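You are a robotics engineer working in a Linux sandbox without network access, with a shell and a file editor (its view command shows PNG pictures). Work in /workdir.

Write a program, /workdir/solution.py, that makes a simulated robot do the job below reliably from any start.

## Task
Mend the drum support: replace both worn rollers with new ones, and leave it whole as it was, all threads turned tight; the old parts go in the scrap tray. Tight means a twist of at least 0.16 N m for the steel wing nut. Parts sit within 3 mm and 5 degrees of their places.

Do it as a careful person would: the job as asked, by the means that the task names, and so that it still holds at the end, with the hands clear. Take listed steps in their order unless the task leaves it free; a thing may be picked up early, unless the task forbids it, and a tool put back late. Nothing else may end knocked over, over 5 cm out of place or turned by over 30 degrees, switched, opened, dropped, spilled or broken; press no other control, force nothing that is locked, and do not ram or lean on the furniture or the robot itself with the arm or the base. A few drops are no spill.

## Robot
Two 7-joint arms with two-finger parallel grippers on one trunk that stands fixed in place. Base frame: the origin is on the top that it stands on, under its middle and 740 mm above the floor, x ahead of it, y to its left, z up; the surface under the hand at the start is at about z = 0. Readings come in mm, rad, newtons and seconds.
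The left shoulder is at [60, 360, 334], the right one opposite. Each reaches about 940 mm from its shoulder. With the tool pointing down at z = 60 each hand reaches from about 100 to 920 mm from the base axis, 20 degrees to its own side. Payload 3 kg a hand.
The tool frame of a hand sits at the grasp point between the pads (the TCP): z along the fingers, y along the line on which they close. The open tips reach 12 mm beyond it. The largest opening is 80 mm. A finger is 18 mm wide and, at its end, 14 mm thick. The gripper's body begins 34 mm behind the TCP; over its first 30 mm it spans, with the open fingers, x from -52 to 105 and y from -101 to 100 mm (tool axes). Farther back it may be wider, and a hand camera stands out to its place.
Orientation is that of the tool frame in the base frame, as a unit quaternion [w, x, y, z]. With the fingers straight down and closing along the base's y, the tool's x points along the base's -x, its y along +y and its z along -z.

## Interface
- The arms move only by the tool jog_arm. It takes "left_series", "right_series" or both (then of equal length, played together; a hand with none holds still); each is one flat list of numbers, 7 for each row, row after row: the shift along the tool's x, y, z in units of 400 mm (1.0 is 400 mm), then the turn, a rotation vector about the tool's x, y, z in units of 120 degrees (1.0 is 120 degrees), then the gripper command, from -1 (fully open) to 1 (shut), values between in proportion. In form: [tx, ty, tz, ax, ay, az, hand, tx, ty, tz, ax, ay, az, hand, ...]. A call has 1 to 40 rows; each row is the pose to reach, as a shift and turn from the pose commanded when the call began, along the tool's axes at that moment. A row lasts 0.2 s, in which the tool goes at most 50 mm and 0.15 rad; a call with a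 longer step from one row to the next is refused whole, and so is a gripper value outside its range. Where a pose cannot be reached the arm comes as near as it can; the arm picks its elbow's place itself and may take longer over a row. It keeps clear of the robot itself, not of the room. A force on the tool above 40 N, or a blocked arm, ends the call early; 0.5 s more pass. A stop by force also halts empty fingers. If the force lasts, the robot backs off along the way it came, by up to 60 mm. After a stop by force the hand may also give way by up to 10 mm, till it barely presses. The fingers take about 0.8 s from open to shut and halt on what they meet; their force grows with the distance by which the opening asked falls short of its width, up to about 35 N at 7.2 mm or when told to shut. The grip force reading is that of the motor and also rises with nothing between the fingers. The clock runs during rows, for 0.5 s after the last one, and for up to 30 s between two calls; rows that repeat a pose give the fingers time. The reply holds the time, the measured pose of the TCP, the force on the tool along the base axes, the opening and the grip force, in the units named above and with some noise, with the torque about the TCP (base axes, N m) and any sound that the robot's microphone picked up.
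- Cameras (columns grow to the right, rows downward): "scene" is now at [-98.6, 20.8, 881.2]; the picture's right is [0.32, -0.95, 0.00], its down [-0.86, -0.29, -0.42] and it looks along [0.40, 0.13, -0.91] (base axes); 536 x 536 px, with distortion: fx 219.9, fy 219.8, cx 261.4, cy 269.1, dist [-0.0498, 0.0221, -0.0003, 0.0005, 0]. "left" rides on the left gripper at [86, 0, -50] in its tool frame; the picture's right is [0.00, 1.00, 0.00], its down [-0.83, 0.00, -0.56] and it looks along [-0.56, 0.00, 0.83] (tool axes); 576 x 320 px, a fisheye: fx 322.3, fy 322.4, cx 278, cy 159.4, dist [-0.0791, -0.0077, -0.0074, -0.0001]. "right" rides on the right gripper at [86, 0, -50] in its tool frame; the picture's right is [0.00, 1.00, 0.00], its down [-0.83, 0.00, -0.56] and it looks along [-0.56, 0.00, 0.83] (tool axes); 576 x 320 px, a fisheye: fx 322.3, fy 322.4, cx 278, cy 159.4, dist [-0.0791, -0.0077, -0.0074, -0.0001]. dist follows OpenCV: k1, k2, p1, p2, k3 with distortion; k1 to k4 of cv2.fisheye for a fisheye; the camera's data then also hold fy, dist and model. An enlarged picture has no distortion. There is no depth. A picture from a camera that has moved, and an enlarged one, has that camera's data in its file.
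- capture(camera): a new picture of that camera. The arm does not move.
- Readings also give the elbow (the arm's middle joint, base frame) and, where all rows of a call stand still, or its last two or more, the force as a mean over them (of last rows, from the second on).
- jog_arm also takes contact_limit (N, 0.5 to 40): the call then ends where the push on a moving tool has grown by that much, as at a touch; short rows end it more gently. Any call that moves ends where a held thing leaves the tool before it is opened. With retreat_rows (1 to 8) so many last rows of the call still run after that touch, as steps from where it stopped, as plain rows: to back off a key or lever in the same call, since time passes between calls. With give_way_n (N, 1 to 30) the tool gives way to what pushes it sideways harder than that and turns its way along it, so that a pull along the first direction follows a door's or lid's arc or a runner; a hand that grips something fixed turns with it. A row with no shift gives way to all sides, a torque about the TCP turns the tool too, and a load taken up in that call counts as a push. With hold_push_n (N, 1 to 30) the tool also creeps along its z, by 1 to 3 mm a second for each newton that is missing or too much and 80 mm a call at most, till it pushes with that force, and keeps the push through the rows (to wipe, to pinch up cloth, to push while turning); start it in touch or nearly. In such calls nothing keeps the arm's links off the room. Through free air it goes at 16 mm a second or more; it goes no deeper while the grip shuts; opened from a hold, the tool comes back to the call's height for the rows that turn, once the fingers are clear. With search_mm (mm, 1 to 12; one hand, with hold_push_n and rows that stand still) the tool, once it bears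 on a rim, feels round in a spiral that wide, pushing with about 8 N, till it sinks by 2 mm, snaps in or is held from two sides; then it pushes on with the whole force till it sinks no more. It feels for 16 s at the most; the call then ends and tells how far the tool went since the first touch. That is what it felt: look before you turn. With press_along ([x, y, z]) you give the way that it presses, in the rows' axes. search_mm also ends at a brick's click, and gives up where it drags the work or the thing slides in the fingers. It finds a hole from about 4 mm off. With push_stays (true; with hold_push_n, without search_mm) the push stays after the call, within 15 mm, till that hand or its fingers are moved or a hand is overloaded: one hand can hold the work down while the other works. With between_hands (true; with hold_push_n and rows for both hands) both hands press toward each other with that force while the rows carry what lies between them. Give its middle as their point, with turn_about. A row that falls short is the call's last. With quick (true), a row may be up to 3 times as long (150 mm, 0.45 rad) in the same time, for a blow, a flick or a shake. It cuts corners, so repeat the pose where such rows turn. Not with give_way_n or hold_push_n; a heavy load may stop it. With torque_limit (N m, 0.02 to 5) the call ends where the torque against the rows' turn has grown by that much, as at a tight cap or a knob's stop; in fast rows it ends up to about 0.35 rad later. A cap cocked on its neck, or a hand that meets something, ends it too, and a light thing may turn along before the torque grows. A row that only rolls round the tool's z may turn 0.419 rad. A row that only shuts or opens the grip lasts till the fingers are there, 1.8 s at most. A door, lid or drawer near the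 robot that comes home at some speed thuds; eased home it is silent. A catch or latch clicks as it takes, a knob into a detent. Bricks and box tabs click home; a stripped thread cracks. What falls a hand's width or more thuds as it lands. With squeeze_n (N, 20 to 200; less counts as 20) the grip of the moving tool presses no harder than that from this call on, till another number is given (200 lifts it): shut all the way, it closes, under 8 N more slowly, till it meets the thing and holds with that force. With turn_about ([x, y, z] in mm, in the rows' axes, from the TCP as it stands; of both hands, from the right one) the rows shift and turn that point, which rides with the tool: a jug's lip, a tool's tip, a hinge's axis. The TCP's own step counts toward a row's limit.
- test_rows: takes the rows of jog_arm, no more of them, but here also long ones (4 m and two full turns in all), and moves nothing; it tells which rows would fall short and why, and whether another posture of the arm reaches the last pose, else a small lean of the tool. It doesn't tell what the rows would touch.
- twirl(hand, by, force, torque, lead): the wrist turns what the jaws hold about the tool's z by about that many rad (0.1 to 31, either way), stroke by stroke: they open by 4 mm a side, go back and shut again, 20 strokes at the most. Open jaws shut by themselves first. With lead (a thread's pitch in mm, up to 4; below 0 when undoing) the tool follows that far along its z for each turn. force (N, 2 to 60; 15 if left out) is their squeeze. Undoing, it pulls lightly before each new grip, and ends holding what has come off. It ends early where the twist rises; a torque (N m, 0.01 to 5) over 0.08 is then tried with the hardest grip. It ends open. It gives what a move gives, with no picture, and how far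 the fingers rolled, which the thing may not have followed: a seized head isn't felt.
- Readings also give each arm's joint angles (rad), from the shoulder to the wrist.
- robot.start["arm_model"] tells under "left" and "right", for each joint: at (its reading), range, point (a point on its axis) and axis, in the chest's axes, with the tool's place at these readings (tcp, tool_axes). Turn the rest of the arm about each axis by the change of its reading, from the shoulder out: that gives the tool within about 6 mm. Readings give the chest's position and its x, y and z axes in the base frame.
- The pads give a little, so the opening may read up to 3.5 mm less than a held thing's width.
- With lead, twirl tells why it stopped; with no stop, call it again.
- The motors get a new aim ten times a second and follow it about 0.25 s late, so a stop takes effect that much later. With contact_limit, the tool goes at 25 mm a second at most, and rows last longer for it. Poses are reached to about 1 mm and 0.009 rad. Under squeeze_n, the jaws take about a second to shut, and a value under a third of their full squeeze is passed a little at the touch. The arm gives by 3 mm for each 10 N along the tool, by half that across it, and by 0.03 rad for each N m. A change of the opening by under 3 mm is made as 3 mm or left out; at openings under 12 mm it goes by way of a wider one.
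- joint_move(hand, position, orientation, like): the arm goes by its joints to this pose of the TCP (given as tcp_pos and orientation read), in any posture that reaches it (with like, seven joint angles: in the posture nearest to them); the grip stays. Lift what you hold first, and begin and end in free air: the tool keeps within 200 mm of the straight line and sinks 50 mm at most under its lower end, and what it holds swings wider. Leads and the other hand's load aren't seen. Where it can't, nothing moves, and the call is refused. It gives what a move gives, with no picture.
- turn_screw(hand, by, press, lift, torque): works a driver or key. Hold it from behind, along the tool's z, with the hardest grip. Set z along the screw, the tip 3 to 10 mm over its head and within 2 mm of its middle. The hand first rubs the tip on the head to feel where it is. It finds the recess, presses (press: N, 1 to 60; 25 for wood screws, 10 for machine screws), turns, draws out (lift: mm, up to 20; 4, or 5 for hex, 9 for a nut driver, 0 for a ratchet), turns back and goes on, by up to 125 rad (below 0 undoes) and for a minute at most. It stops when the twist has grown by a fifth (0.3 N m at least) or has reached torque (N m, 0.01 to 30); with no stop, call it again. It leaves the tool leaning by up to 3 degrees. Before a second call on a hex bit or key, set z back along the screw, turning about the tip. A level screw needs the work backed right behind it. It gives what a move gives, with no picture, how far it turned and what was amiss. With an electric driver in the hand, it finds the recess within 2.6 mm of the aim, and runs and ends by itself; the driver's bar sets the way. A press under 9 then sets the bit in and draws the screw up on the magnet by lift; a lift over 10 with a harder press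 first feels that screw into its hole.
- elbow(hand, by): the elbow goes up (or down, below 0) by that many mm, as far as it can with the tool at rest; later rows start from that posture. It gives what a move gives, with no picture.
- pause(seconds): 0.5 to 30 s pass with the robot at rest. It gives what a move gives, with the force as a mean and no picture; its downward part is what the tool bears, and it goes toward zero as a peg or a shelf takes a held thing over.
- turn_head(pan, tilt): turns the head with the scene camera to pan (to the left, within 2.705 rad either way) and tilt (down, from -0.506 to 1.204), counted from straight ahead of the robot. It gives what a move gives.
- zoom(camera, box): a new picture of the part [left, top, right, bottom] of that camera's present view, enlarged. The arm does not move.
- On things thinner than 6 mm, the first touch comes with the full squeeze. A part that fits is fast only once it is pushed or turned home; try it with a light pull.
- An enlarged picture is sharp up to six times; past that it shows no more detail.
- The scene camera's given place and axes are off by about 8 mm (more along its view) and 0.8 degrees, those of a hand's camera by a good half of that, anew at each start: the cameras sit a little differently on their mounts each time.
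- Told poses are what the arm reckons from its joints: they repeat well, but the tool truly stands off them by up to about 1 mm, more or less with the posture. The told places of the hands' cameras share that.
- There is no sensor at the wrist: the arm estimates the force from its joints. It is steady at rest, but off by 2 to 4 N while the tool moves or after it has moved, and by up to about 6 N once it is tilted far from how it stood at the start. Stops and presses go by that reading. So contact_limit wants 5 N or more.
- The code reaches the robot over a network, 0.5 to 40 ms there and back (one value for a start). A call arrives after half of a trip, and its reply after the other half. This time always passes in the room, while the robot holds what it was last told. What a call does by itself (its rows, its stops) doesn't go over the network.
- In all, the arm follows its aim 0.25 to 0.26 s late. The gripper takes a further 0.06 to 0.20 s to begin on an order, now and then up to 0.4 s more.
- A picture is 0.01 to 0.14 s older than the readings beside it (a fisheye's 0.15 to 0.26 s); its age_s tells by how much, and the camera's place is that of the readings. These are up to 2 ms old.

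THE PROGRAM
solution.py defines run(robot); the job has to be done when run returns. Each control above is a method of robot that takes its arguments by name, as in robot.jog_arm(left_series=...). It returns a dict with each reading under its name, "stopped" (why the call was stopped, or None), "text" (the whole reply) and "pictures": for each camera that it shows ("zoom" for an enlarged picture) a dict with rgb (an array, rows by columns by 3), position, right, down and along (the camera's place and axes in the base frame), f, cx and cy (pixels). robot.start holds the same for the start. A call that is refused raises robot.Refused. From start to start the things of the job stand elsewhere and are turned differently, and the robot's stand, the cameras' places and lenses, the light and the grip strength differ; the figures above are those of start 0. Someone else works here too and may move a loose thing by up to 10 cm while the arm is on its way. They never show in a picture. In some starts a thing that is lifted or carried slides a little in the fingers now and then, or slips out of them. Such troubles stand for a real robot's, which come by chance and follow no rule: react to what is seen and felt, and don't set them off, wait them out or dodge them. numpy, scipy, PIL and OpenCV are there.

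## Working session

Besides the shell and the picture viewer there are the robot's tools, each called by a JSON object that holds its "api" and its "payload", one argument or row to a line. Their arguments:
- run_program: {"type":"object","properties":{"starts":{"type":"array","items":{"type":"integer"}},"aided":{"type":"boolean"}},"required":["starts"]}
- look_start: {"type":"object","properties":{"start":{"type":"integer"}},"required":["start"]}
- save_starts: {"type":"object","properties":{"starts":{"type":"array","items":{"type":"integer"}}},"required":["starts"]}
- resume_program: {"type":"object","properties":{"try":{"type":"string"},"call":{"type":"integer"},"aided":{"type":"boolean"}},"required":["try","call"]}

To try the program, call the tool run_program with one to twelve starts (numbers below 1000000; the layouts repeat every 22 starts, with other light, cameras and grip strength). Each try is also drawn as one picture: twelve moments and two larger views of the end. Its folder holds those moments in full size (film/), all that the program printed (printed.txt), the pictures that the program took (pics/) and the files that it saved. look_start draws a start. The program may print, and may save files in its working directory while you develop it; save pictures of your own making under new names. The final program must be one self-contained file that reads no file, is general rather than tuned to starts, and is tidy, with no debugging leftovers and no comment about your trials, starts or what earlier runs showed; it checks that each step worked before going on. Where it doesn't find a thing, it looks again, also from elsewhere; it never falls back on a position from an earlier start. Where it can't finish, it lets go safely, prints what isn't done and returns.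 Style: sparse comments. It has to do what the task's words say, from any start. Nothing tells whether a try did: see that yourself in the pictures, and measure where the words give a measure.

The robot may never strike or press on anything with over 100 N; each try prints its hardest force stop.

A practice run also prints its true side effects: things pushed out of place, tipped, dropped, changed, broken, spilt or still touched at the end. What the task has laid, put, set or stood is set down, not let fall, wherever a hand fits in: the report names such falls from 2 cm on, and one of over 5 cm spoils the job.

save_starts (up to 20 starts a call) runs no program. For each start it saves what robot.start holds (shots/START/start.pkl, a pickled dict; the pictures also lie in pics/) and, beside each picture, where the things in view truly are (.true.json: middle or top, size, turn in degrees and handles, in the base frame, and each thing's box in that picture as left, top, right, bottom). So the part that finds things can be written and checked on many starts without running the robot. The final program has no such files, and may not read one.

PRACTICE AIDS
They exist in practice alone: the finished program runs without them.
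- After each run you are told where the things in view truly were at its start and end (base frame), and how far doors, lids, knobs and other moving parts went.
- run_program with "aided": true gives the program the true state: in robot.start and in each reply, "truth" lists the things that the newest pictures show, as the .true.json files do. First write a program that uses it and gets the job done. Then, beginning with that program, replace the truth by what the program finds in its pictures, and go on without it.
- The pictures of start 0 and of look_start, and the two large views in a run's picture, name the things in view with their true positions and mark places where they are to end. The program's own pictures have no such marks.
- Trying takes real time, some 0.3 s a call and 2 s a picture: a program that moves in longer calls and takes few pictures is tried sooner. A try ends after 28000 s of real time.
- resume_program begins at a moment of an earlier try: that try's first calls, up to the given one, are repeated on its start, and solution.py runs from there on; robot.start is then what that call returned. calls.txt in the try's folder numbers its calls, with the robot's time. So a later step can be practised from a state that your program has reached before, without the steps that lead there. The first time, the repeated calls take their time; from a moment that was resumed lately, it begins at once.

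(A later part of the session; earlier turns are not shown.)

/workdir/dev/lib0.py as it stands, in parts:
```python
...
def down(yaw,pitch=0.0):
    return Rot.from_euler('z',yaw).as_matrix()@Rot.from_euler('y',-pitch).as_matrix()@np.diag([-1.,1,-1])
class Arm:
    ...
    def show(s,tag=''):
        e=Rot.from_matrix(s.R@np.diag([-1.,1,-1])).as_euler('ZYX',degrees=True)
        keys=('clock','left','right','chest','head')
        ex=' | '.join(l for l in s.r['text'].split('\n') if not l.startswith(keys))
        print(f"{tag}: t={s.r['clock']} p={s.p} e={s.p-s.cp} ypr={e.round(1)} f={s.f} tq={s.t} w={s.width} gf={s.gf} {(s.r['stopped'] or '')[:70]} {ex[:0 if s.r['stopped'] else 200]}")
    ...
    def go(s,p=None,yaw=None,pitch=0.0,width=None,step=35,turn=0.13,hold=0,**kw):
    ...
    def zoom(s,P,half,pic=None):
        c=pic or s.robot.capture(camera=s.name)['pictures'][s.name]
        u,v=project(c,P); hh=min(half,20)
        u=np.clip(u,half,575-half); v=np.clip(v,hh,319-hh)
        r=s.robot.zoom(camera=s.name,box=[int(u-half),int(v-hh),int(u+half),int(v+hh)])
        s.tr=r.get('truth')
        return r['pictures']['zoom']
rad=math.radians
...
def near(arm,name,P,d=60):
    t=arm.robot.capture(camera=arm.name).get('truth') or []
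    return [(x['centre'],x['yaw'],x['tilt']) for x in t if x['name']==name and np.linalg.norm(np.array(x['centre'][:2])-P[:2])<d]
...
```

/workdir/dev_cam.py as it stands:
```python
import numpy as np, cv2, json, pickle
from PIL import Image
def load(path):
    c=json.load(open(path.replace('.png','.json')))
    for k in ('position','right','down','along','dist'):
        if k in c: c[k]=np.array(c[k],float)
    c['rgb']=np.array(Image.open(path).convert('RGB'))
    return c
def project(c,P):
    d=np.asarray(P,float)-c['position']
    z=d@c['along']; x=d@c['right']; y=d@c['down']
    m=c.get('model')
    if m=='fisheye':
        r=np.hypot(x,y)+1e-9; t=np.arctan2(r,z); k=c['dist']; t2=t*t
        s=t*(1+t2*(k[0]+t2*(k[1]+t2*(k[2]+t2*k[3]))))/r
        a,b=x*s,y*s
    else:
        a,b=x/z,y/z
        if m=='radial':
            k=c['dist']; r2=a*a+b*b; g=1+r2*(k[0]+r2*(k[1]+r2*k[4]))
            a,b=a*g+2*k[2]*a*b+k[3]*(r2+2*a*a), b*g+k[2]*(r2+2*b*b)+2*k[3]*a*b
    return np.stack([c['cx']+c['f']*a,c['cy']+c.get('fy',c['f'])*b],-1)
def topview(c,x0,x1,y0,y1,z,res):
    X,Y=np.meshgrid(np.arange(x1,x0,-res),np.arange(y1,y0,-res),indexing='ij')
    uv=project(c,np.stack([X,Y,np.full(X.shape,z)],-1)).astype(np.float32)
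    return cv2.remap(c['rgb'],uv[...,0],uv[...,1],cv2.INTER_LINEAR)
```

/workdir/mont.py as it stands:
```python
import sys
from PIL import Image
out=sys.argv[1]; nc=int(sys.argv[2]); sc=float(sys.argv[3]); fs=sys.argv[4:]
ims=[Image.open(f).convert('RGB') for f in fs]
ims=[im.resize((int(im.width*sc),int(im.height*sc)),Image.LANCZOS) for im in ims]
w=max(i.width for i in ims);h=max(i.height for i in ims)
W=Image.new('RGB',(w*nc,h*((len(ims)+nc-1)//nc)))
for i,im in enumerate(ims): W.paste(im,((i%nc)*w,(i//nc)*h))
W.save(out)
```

View /tmp/m.png

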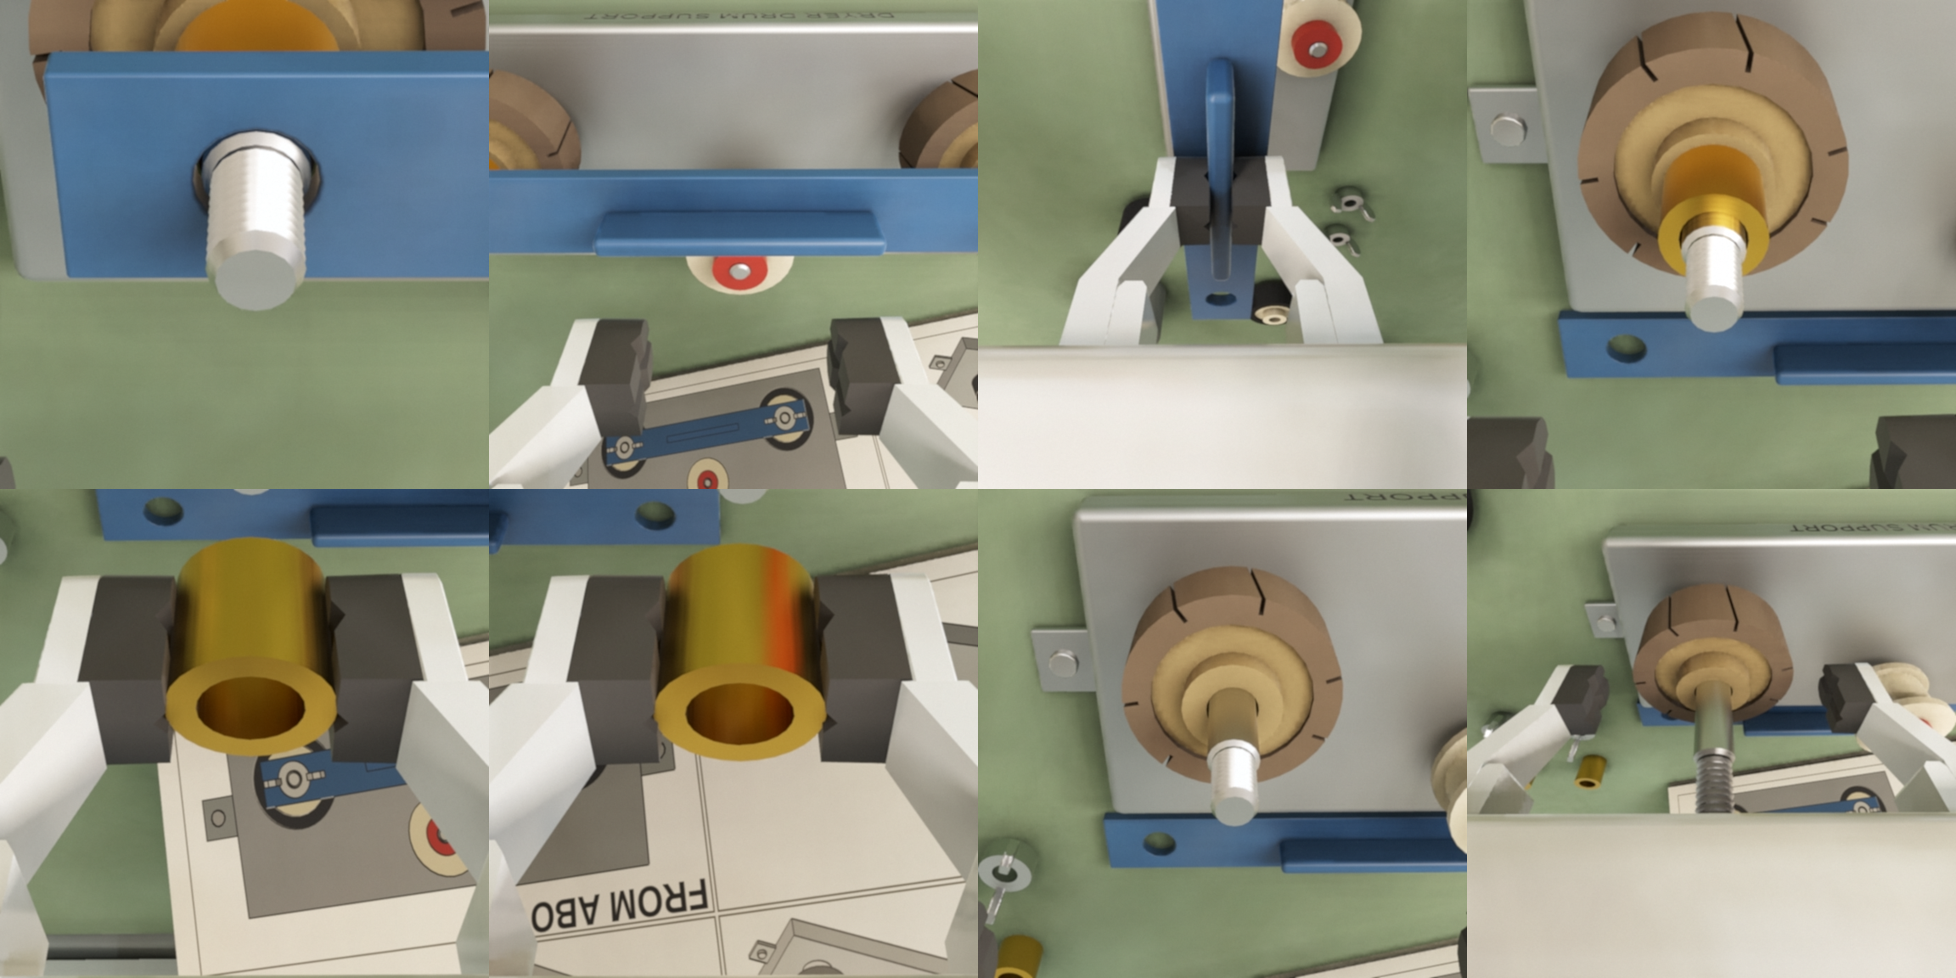

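```bash
cd /workdir; cat > dev/e7.py <<'E'
def run(robot):
    L=Arm(robot,'left'); R=Arm(robot,'right')
    L.go(B+150*Z,rad(-45),width=0); L.go(B+150*Z,rad(-45),width=80)
    Rm=down(rad(-45))
    for x,y in ((-14,0),(-20,0),(-26,0),(-32,0),(-38,0),(-44,0),(-50,0),(-56,0),(20,0),(30,0),(45,0)):
        P=B-Rm@[x,y,0]
        L.go(P+125*Z); L.go(P+70*Z); L.go(P+32*Z,step=2,contact_limit=6); print(x,y,'behind',round(96.7-L.p[2],1),bool(L.r['stopped']))
        L.go(P+125*Z)
    yaw=rad(-45); pit=rad(-40)
    h=np.array([math.cos(yaw),math.sin(yaw),0])
    L.go(A+150*Z,yaw,pit)
    L.zoom(A+58*Z,120)
    L.go(A+2*h+75*Z,yaw,pit); L.go(A+2*h+45*Z,yaw,pit,step=1.5,contact_limit=6); L.show('palm')
    L.go(L.cp+2*Z,yaw,pit); L.go(pitch=pit,width=0); L.show('shut'); L.zoom(A+58*Z,200)
    L.go(L.cp+85*Z,yaw,pit,step=8); L.show('up'); print(near(L,'worn roller',L.p)); L.zoom(L.p,200)
E
cat dev/lib0.py dev/e7.py > solution.py
```

```text
(no output)
```

{"api": "resume_program", "payload": {
  "try": "runs/010_start0",
  "call": 255,
  "aided": true
}}

```text
start 0: the program ran to its end; ended at 385 s after 59 calls; force stops 0; side effects: drum worn is still touched; picture: runs/011_start0/film.png
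truly, at the start (base frame, mm): new roller middle [149.0, 72.0, 15.0], turned -81.0 degrees; spacer sleeve middle [407.0, 244.0, 67.0], turned -135.0 degrees; new roller middle [124.0, -123.0, 15.0], turned -153.0 degrees; spacer sleeve middle [279.0, 117.0, 67.0], turned -135.0 degrees; tie bar middle [343.0, 180.0, 86.0], turned -135.0 degrees; idler pulley middle [375.0, 148.0, 37.0], turned -135.0 degrees; steel wing nut middle [407.0, 244.0, 92.0], turned -135.0 degrees; steel wing nut middle [279.0, 117.0, 92.0], turned -135.0 degrees; pulley clip middle [375.0, 148.0, 52.0], turned -135.0 degrees; worn roller middle [407.0, 244.0, 43.0], turned -135.0 degrees; worn roller middle [279.0, 117.0, 43.0], turned -135.0 degrees; drum scrap top [457.0, 442.0, 4.0], turned -140.0 degrees; drum support leaflet middle [583.0, 77.0, 133.0], turned -117.0 degrees; scrap tray middle [457.0, 442.0, 18.0], turned -140.0 degrees
truly, at the end (base frame, mm): new roller middle [149.0, 72.0, 15.0], turned -81.0 degrees; spacer sleeve middle [290.0, -120.0, 9.0], turned -135.0 degrees; new roller middle [124.0, -123.0, 15.0], turned -153.0 degrees; spacer sleeve middle [330.0, -80.0, 9.0], turned -135.0 degrees; tie bar middle [392.0, 88.0, 10.0], turned -135.0 degrees; idler pulley middle [375.0, 148.0, 37.0], turned -135.0 degrees; steel wing nut middle [250.0, -70.0, 11.0], turned 113.0 degrees; steel wing nut middle [291.0, -30.0, 11.0], turned 113.0 degrees; pulley clip middle [375.0, 148.0, 52.0], turned -135.0 degrees; worn roller middle [407.0, 244.0, 43.0], turned -135.0 degrees; worn roller middle [279.0, 117.0, 128.0], turned -135.0 degrees; drum scrap top [457.0, 442.0, 4.0], turned -140.0 degrees; drum support leaflet middle [583.0, 77.0, 133.0], turned -117.0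 degrees; scrap tray middle [457.0, 442.0, 18.0], turned -140.0 degrees
-14 0 behind 34.0 True
-20 0 behind 34.8 True
-26 0 behind 44.5 True
-32 0 behind 44.8 True
-38 0 behind 45.0 True
-44 0 behind 44.7 True
-50 0 behind 44.8 True
-56 0 behind 44.9 True
20 0 behind 36.7 True
30 0 behind 64.5 False
45 0 behind 64.0 False
palm: t=379.6 p=[280.  115.7  45.4] e=[-0.81  0.71  0.4 ] ypr=[-45.4  39.6  -0.4] f=[ 0.2 -0.4  1.1] tq=[ 0.03  0.04 -0.02] w=79.8 gf=0.1  
shut: t=381.9 p=[280.  115.8  47.6] e=[-0.81  0.81  0.6 ] ypr=[-45.3  39.5  -0.3] f=[-0.5 -1.1 -0.4] tq=[ 0.15  0.09 -0.08] w=57.4 gf=34.6  
up: t=384.6 p=[279.5 116.2 132.7] e=[-1.31  1.21  0.7 ] ypr=[-45.2  39.6  -0.3] f=[ 1.3 -1.3 -1.1] tq=[0.13 0.1  0.  ] w=57.4 gf=34.5  
[([279.0, 117.0, 128.0], -135.0, 0)]
```

```bash
cd /workdir; d=$(ls -d runs/* | tail -1); python3 mont.py /tmp/m.png 3 0.85 $d/pics/*zoom*.png
```

```text
(no output)
```

View /tmp/m.png

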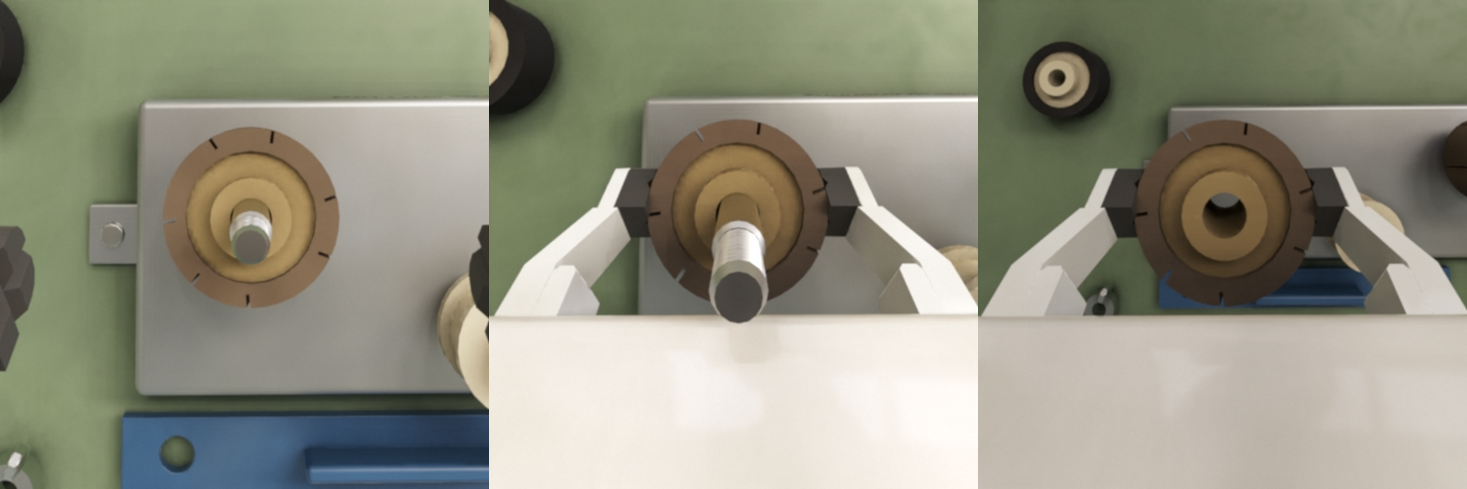

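```bash
cd /workdir; cat > dev/e8.py <<'E'
def run(robot):
    L=Arm(robot,'left'); R=Arm(robot,'right')
    def pick(P,z,yaw,w):
        L.go(P+140*Z,yaw,width=w); L.go(P+(z+15)*Z); L.go(P+z*Z,step=8); L.go(width=0); L.go(P+140*Z)
    def tryin(P,ztop,zend,offs,name):
        for o in offs:
            Q=P+o
            L.go(Q+(ztop+12)*Z); L.go(Q+(ztop+4)*Z,step=4); L.go(Q+(zend-3)*Z,step=3,contact_limit=7)
            print(name,'off',o[:2],'z',L.p[2],'e',(L.p-P)[:2],'f',L.f,near(L,name,L.p))
            if o is not offs[-1]: L.go(L.cp*[1,1,0]+(ztop+12)*Z,step=6)
    pick(np.array([330.2,-80.4,0]),15,rad(-45),45)
    tryin(A,112,73,[3.5*N,2.5*U,1.5*N,0*U],'spacer sleeve'); L.go(width=45); L.go(A+140*Z)
    pick(np.array([289.5,-120,0]),15,rad(-45),45)
    tryin(B,112,73,[0*U],'spacer sleeve'); L.go(width=45); L.go(B+140*Z)
    pick(np.array([392.4,88.4,0]),19.5,rad(-135),30)
    tryin(M,116.5,95.5,[3.5*N,2.5*U,1.5*N,0*U],'tie bar'); L.go(width=30); L.go(M+140*Z)
    for P,Q,offs in ((A,np.array([290.8,-30.1,0]),[2*N,1.5*U,1*N,0*U]),(B,np.array([249.7,-70.3,0]),[0*U])):
        pick(Q,14.5,rad(-45),45); y1=rad(67.5 if P is A else 20)
        L.go(P+140*Z,y1)
        tryin(P,111.5,100,offs,'steel wing nut')
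        z=L.cp[2]
        for k in range(15):
            z-=.75
            L.go(P+z*Z); L.go(yaw=y1-math.pi,turn=.4 if k<10 else .14,torque_limit=0.5); st=L.r['stopped']
            if k<3 or k>9: print(k,'z',L.p[2],'fz',L.f[2],'tz',L.t[2],'yaw',round(math.degrees(L.yaw)),'w',L.width,near(L,'steel wing nut',L.p),(st or '')[:90])
            if st: break
            L.go(width=56); L.go(yaw=y1,turn=.4); L.go(width=0)
        L.go(width=56); L.go(P+140*Z)
E
cat dev/lib0.py dev/e8.py > solution.py
```

```text
(no output)
```

{"api": "resume_program", "payload": {
  "try": "runs/010_start0",
  "call": 255,
  "aided": true
}}

```text
start 0: the program ran to its end; ended at 572 s after 213 calls; force stops 2, the hardest at 53 N; side effects: none; picture: runs/012_start0/film.png
truly, at the start (base frame, mm): new roller middle [149.0, 72.0, 15.0], turned -81.0 degrees; spacer sleeve middle [407.0, 244.0, 67.0], turned -135.0 degrees; new roller middle [124.0, -123.0, 15.0], turned -153.0 degrees; spacer sleeve middle [279.0, 117.0, 67.0], turned -135.0 degrees; tie bar middle [343.0, 180.0, 86.0], turned -135.0 degrees; idler pulley middle [375.0, 148.0, 37.0], turned -135.0 degrees; steel wing nut middle [407.0, 244.0, 92.0], turned -135.0 degrees; steel wing nut middle [279.0, 117.0, 92.0], turned -135.0 degrees; pulley clip middle [375.0, 148.0, 52.0], turned -135.0 degrees; worn roller middle [407.0, 244.0, 43.0], turned -135.0 degrees; worn roller middle [279.0, 117.0, 43.0], turned -135.0 degrees; drum scrap top [457.0, 442.0, 4.0], turned -140.0 degrees; drum support leaflet middle [583.0, 77.0, 133.0], turned -117.0 degrees; scrap tray middle [457.0, 442.0, 18.0], turned -140.0 degrees
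truly, at the end (base frame, mm): new roller middle [149.0, 72.0, 15.0], turned -81.0 degrees; spacer sleeve middle [407.0, 244.0, 67.0], turned -135.0 degrees; new roller middle [124.0, -123.0, 15.0], turned -153.0 degrees; spacer sleeve middle [279.0, 117.0, 67.0], turned -135.0 degrees; tie bar middle [388.0, 91.0, 10.0], turned -135.0 degrees; idler pulley middle [375.0, 148.0, 37.0], turned -135.0 degrees; steel wing nut middle [407.0, 244.0, 92.0], turned -2.0 degrees; steel wing nut middle [175.0, 2.0, 10.0], turned 85.0 degrees; pulley clip middle [375.0, 148.0, 52.0], turned -135.0 degrees; worn roller middle [407.0, 244.0, 43.0], turned -135.0 degrees; worn roller middle [279.0, 117.0, 43.0], turned -135.0 degrees; drum scrap top [457.0, 442.0, 4.0], turned -140.0 degrees; drum support leaflet middle [583.0, 77.0, 133.0], turned -117.0 degrees; scrap tray middle [457.0, 442.0, 18.0], turned -140.0 degrees
spacer sleeve off [ 2.47 -2.47] z 110.4 e [ 2.8 -3.1] f [-0.3 -0.9  1.6] [([282.0, 114.0, 106.0], -135.0, 1)]
spacer sleeve off [1.77 1.77] z 109.2 e [2.1 1.1] f [ 0.3 -0.5 -1.6] [([281.0, 118.0, 105.0], -135.0, 1)]
spacer sleeve off [ 1.06 -1.06] z 71.8 e [ 0.9 -0.7] f [-1.  -1.5  1.3] [([280.0, 116.0, 67.0], -135.0, 1)]
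spacer sleeve off [0. 0.] z 71.4 e [ 0.5 -0.3] f [-0.3 -0.2  1.2] [([279.0, 117.0, 67.0], -135.0, 0)]
spacer sleeve off [0. 0.] z 72.9 e [-0.3  0.6] f [-0.1 -0.4  1.1] [([407.0, 244.0, 67.0], -135.0, 0)]
tie bar off [ 2.47 -2.47] z 94.1 e [-0.2  0.9] f [ 1.4 -1.1  1.8] []
tie bar off [1.77 1.77] z 93.7 e [-0.6  4.7] f [-0.3  0.4  0.7] []
tie bar off [ 1.06 -1.06] z 93.8 e [-1.4  3. ] f [0.4 0.  0.9] []
tie bar off [0. 0.] z 94.2 e [-2.3  3.3] f [-0.2  0.   0.6] []
steel wing nut off [ 1.41 -1.41] z 110.7 e [-0.9  1.7] f [-1.8 -0.8  7.1] [([280.0, 122.0, 108.0], -135.0, 1)]
steel wing nut off [1.06 1.06] z 110.6 e [0.4 0.8] f [ 1.8 -1.1  0.2] [([282.0, 121.0, 108.0], -135.0, 0)]
steel wing nut off [ 0.71 -0.71] z 110.4 e [ 1.  -0.7] f [ 0.1 -0.3  0.2] [([282.0, 120.0, 108.0], -135.0, 0)]
steel wing nut off [0. 0.] z 110.3 e [-0.1  0.1] f [ 0.  -0.1 -0.6] [([281.0, 121.0, 108.0], -135.0, 1)]
0 z 110.2 fz 5.1 tz -0.17 yaw -112 w 19.5 [([278.0, 112.0, 108.0], 45.0, 1)] 
1 z 109.1 fz 1.0 tz -0.08 yaw 63 w 0.0 [] stopped in row 2 (left hand): the force on the tool passed its limit at 40 N (the readings
steel wing nut off [0. 0.] z 109.6 e [0.4 0. ] f [ 0.1 -0.9 -0.4] [([406.0, 243.0, 107.0], 178.0, 0)]
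0 z 109.0 fz -1.5 tz -0.06 yaw -160 w 19.7 [([407.0, 243.0, 106.0], -2.0, 0)] 
1 z 108.2 fz 0.1 tz -0.11 yaw -160 w 19.4 [([407.0, 244.0, 101.0], 178.0, 0)] 
2 z 107.5 fz 0.8 tz 0.07 yaw -160 w 19.4 [([407.0, 244.0, 100.0], -2.0, 0)] 
10 z 102.4 fz 1.0 tz -0.13 yaw -160 w 19.4 [([407.0, 244.0, 94.0], -1.0, 0)] 
11 z 101.6 fz 1.1 tz -0.15 yaw -160 w 19.4 [([407.0, 244.0, 93.0], 179.0, 0)] 
12 z 100.5 fz 0.6 tz 0.06 yaw -160 w 19.4 [([407.0, 244.0, 92.0], 0.0, 0)] 
13 z 100.4 fz 1.1 tz 0.07 yaw -44 w 20.8 [([407.0, 244.0, 92.0], -2.0, 0)] stopped in row 9 (left hand): the torque grew by the amount asked; the commanded pose is n
```

```bash
cd /workdir; d=$(ls -d runs/* | tail -1); head -14 $d/printed.txt
```

```text
spacer sleeve off [ 2.47 -2.47] z 110.4 e [ 2.8 -3.1] f [-0.3 -0.9  1.6] [([282.0, 114.0, 106.0], -135.0, 1)]
spacer sleeve off [1.77 1.77] z 109.2 e [2.1 1.1] f [ 0.3 -0.5 -1.6] [([281.0, 118.0, 105.0], -135.0, 1)]
spacer sleeve off [ 1.06 -1.06] z 71.8 e [ 0.9 -0.7] f [-1.  -1.5  1.3] [([280.0, 116.0, 67.0], -135.0, 1)]
spacer sleeve off [0. 0.] z 71.4 e [ 0.5 -0.3] f [-0.3 -0.2  1.2] [([279.0, 117.0, 67.0], -135.0, 0)]
spacer sleeve off [0. 0.] z 72.9 e [-0.3  0.6] f [-0.1 -0.4  1.1] [([407.0, 244.0, 67.0], -135.0, 0)]
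tie bar off [ 2.47 -2.47] z 94.1 e [-0.2  0.9] f [ 1.4 -1.1  1.8] []
tie bar off [1.77 1.77] z 93.7 e [-0.6  4.7] f [-0.3  0.4  0.7] []
tie bar off [ 1.06 -1.06] z 93.8 e [-1.4  3. ] f [0.4 0.  0.9] []
tie bar off [0. 0.] z 94.2 e [-2.3  3.3] f [-0.2  0.   0.6] []
steel wing nut off [ 1.41 -1.41] z 110.7 e [-0.9  1.7] f [-1.8 -0.8  7.1] [([280.0, 122.0, 108.0], -135.0, 1)]
steel wing nut off [1.06 1.06] z 110.6 e [0.4 0.8] f [ 1.8 -1.1  0.2] [([282.0, 121.0, 108.0], -135.0, 0)]
steel wing nut off [ 0.71 -0.71] z 110.4 e [ 1.  -0.7] f [ 0.1 -0.3  0.2] [([282.0, 120.0, 108.0], -135.0, 0)]
steel wing nut off [0. 0.] z 110.3 e [-0.1  0.1] f [ 0.  -0.1 -0.6] [([281.0, 121.0, 108.0], -135.0, 1)]
0 z 110.2 fz 5.1 tz -0.17 yaw -112 w 19.5 [([278.0, 112.0, 108.0], 45.0, 1)] 
```

{"api": "save_starts", "payload": {
  "starts": [22,23,24,25,26,27,28,29,30,31,32,33,34,35,36,37,38,39,42,43]
}}

```text
shots/22: start.pkl, pics/000_scene.true.json, pics/000_right.true.json, pics/000_left.true.json
shots/23: start.pkl, pics/000_scene.true.json, pics/000_right.true.json, pics/000_left.true.json
shots/24: start.pkl, pics/000_scene.true.json, pics/000_right.true.json, pics/000_left.true.json
shots/25: start.pkl, pics/000_scene.true.json, pics/000_right.true.json, pics/000_left.true.json
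shots/26: start.pkl, pics/000_scene.true.json, pics/000_right.true.json, pics/000_left.true.json
shots/27: start.pkl, pics/000_scene.true.json, pics/000_right.true.json, pics/000_left.true.json
shots/28: start.pkl, pics/000_scene.true.json, pics/000_right.true.json, pics/000_left.true.json
shots/29: start.pkl, pics/000_scene.true.json, pics/000_right.true.json, pics/000_left.true.json
shots/30: start.pkl, pics/000_scene.true.json, pics/000_right.true.json, pics/000_left.true.json
shots/31: start.pkl, pics/000_scene.true.json, pics/000_right.true.json, pics/000_left.true.json
shots/32: start.pkl, pics/000_scene.true.json, pics/000_right.true.json, pics/000_left.true.json
shots/33: start.pkl, pics/000_scene.true.json, pics/000_right.true.json, pics/000_left.true.json
shots/34: start.pkl, pics/000_scene.true.json, pics/000_right.true.json, pics/000_left.true.json
shots/35: start.pkl, pics/000_scene.true.json, pics/000_right.true.json, pics/000_left.true.json
shots/36: start.pkl, pics/000_scene.true.json, pics/000_right.true.json, pics/000_left.true.json
shots/37: start.pkl, pics/000_scene.true.json, pics/000_right.true.json, pics/000_left.true.json
shots/38: start.pkl, pics/000_scene.true.json, pics/000_right.true.json, pics/000_left.true.json
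shots/39: start.pkl, pics/000_scene.true.json, pics/000_right.true.json, pics/000_left.true.json
shots/42: start.pkl, pics/000_scene.true.json, pics/000_right.true.json, pics/000_left.true.json
shots/43: start.pkl, pics/000_scene.true.json, pics/000_right.true.json, pics/000_left.true.json
```

```bash
cd /workdir; cat > dev/col.py <<'E'
import sys; sys.path.insert(0,'/workdir')
from dev_cam import *
import glob
np.set_printoptions(precision=2,suppress=True,linewidth=220)
rows=[]
for s in sorted(int(x.split('/')[1]) for x in glob.glob('shots/*')):
    c=load(f'shots/{s}/pics/000_scene.png')
    top=topview(c,50,650,-350,350,0,5).reshape(-1,3).astype(float)+4
    g=top[(top[:,1]>top[:,0]*1.02)&(top[:,1]>top[:,2]*1.08)]
    f=lambda p: np.stack([np.log(p[...,0]/p[...,1]),np.log(p[...,2]/p[...,1]),np.log(p[...,1])],-1)
    ref=np.median(f(g),0)
    rows.append((s,len(g)/len(top),*ref,*np.std(f(g),0)))
    F=f(cv2.GaussianBlur(c['rgb'].astype(np.float32),(0,0),0.7)+4)-ref
    if s in (0,9,14,21,4,30):
        v=np.clip(np.stack([F[...,0]*200+100,F[...,2]*80+128,F[...,1]*200+100],-1),0,255).astype(np.uint8)
        Image.fromarray(v).save(f'/tmp/f{s}.png')
r=np.array(rows); print(r.min(0)); print(r.max(0)); print(np.median(r,0))
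E
python3 dev/col.py; python3 mont.py /tmp/m.png 3 1 /tmp/f{0,9,14,21,4,30}.png
```

```text
[ 0.    0.44 -0.16 -0.36  4.56  0.01  0.02  0.09]
[43.    0.78 -0.04 -0.17  5.01  0.03  0.05  0.24]
[20.5   0.68 -0.09 -0.26  4.8   0.02  0.03  0.2 ]
```

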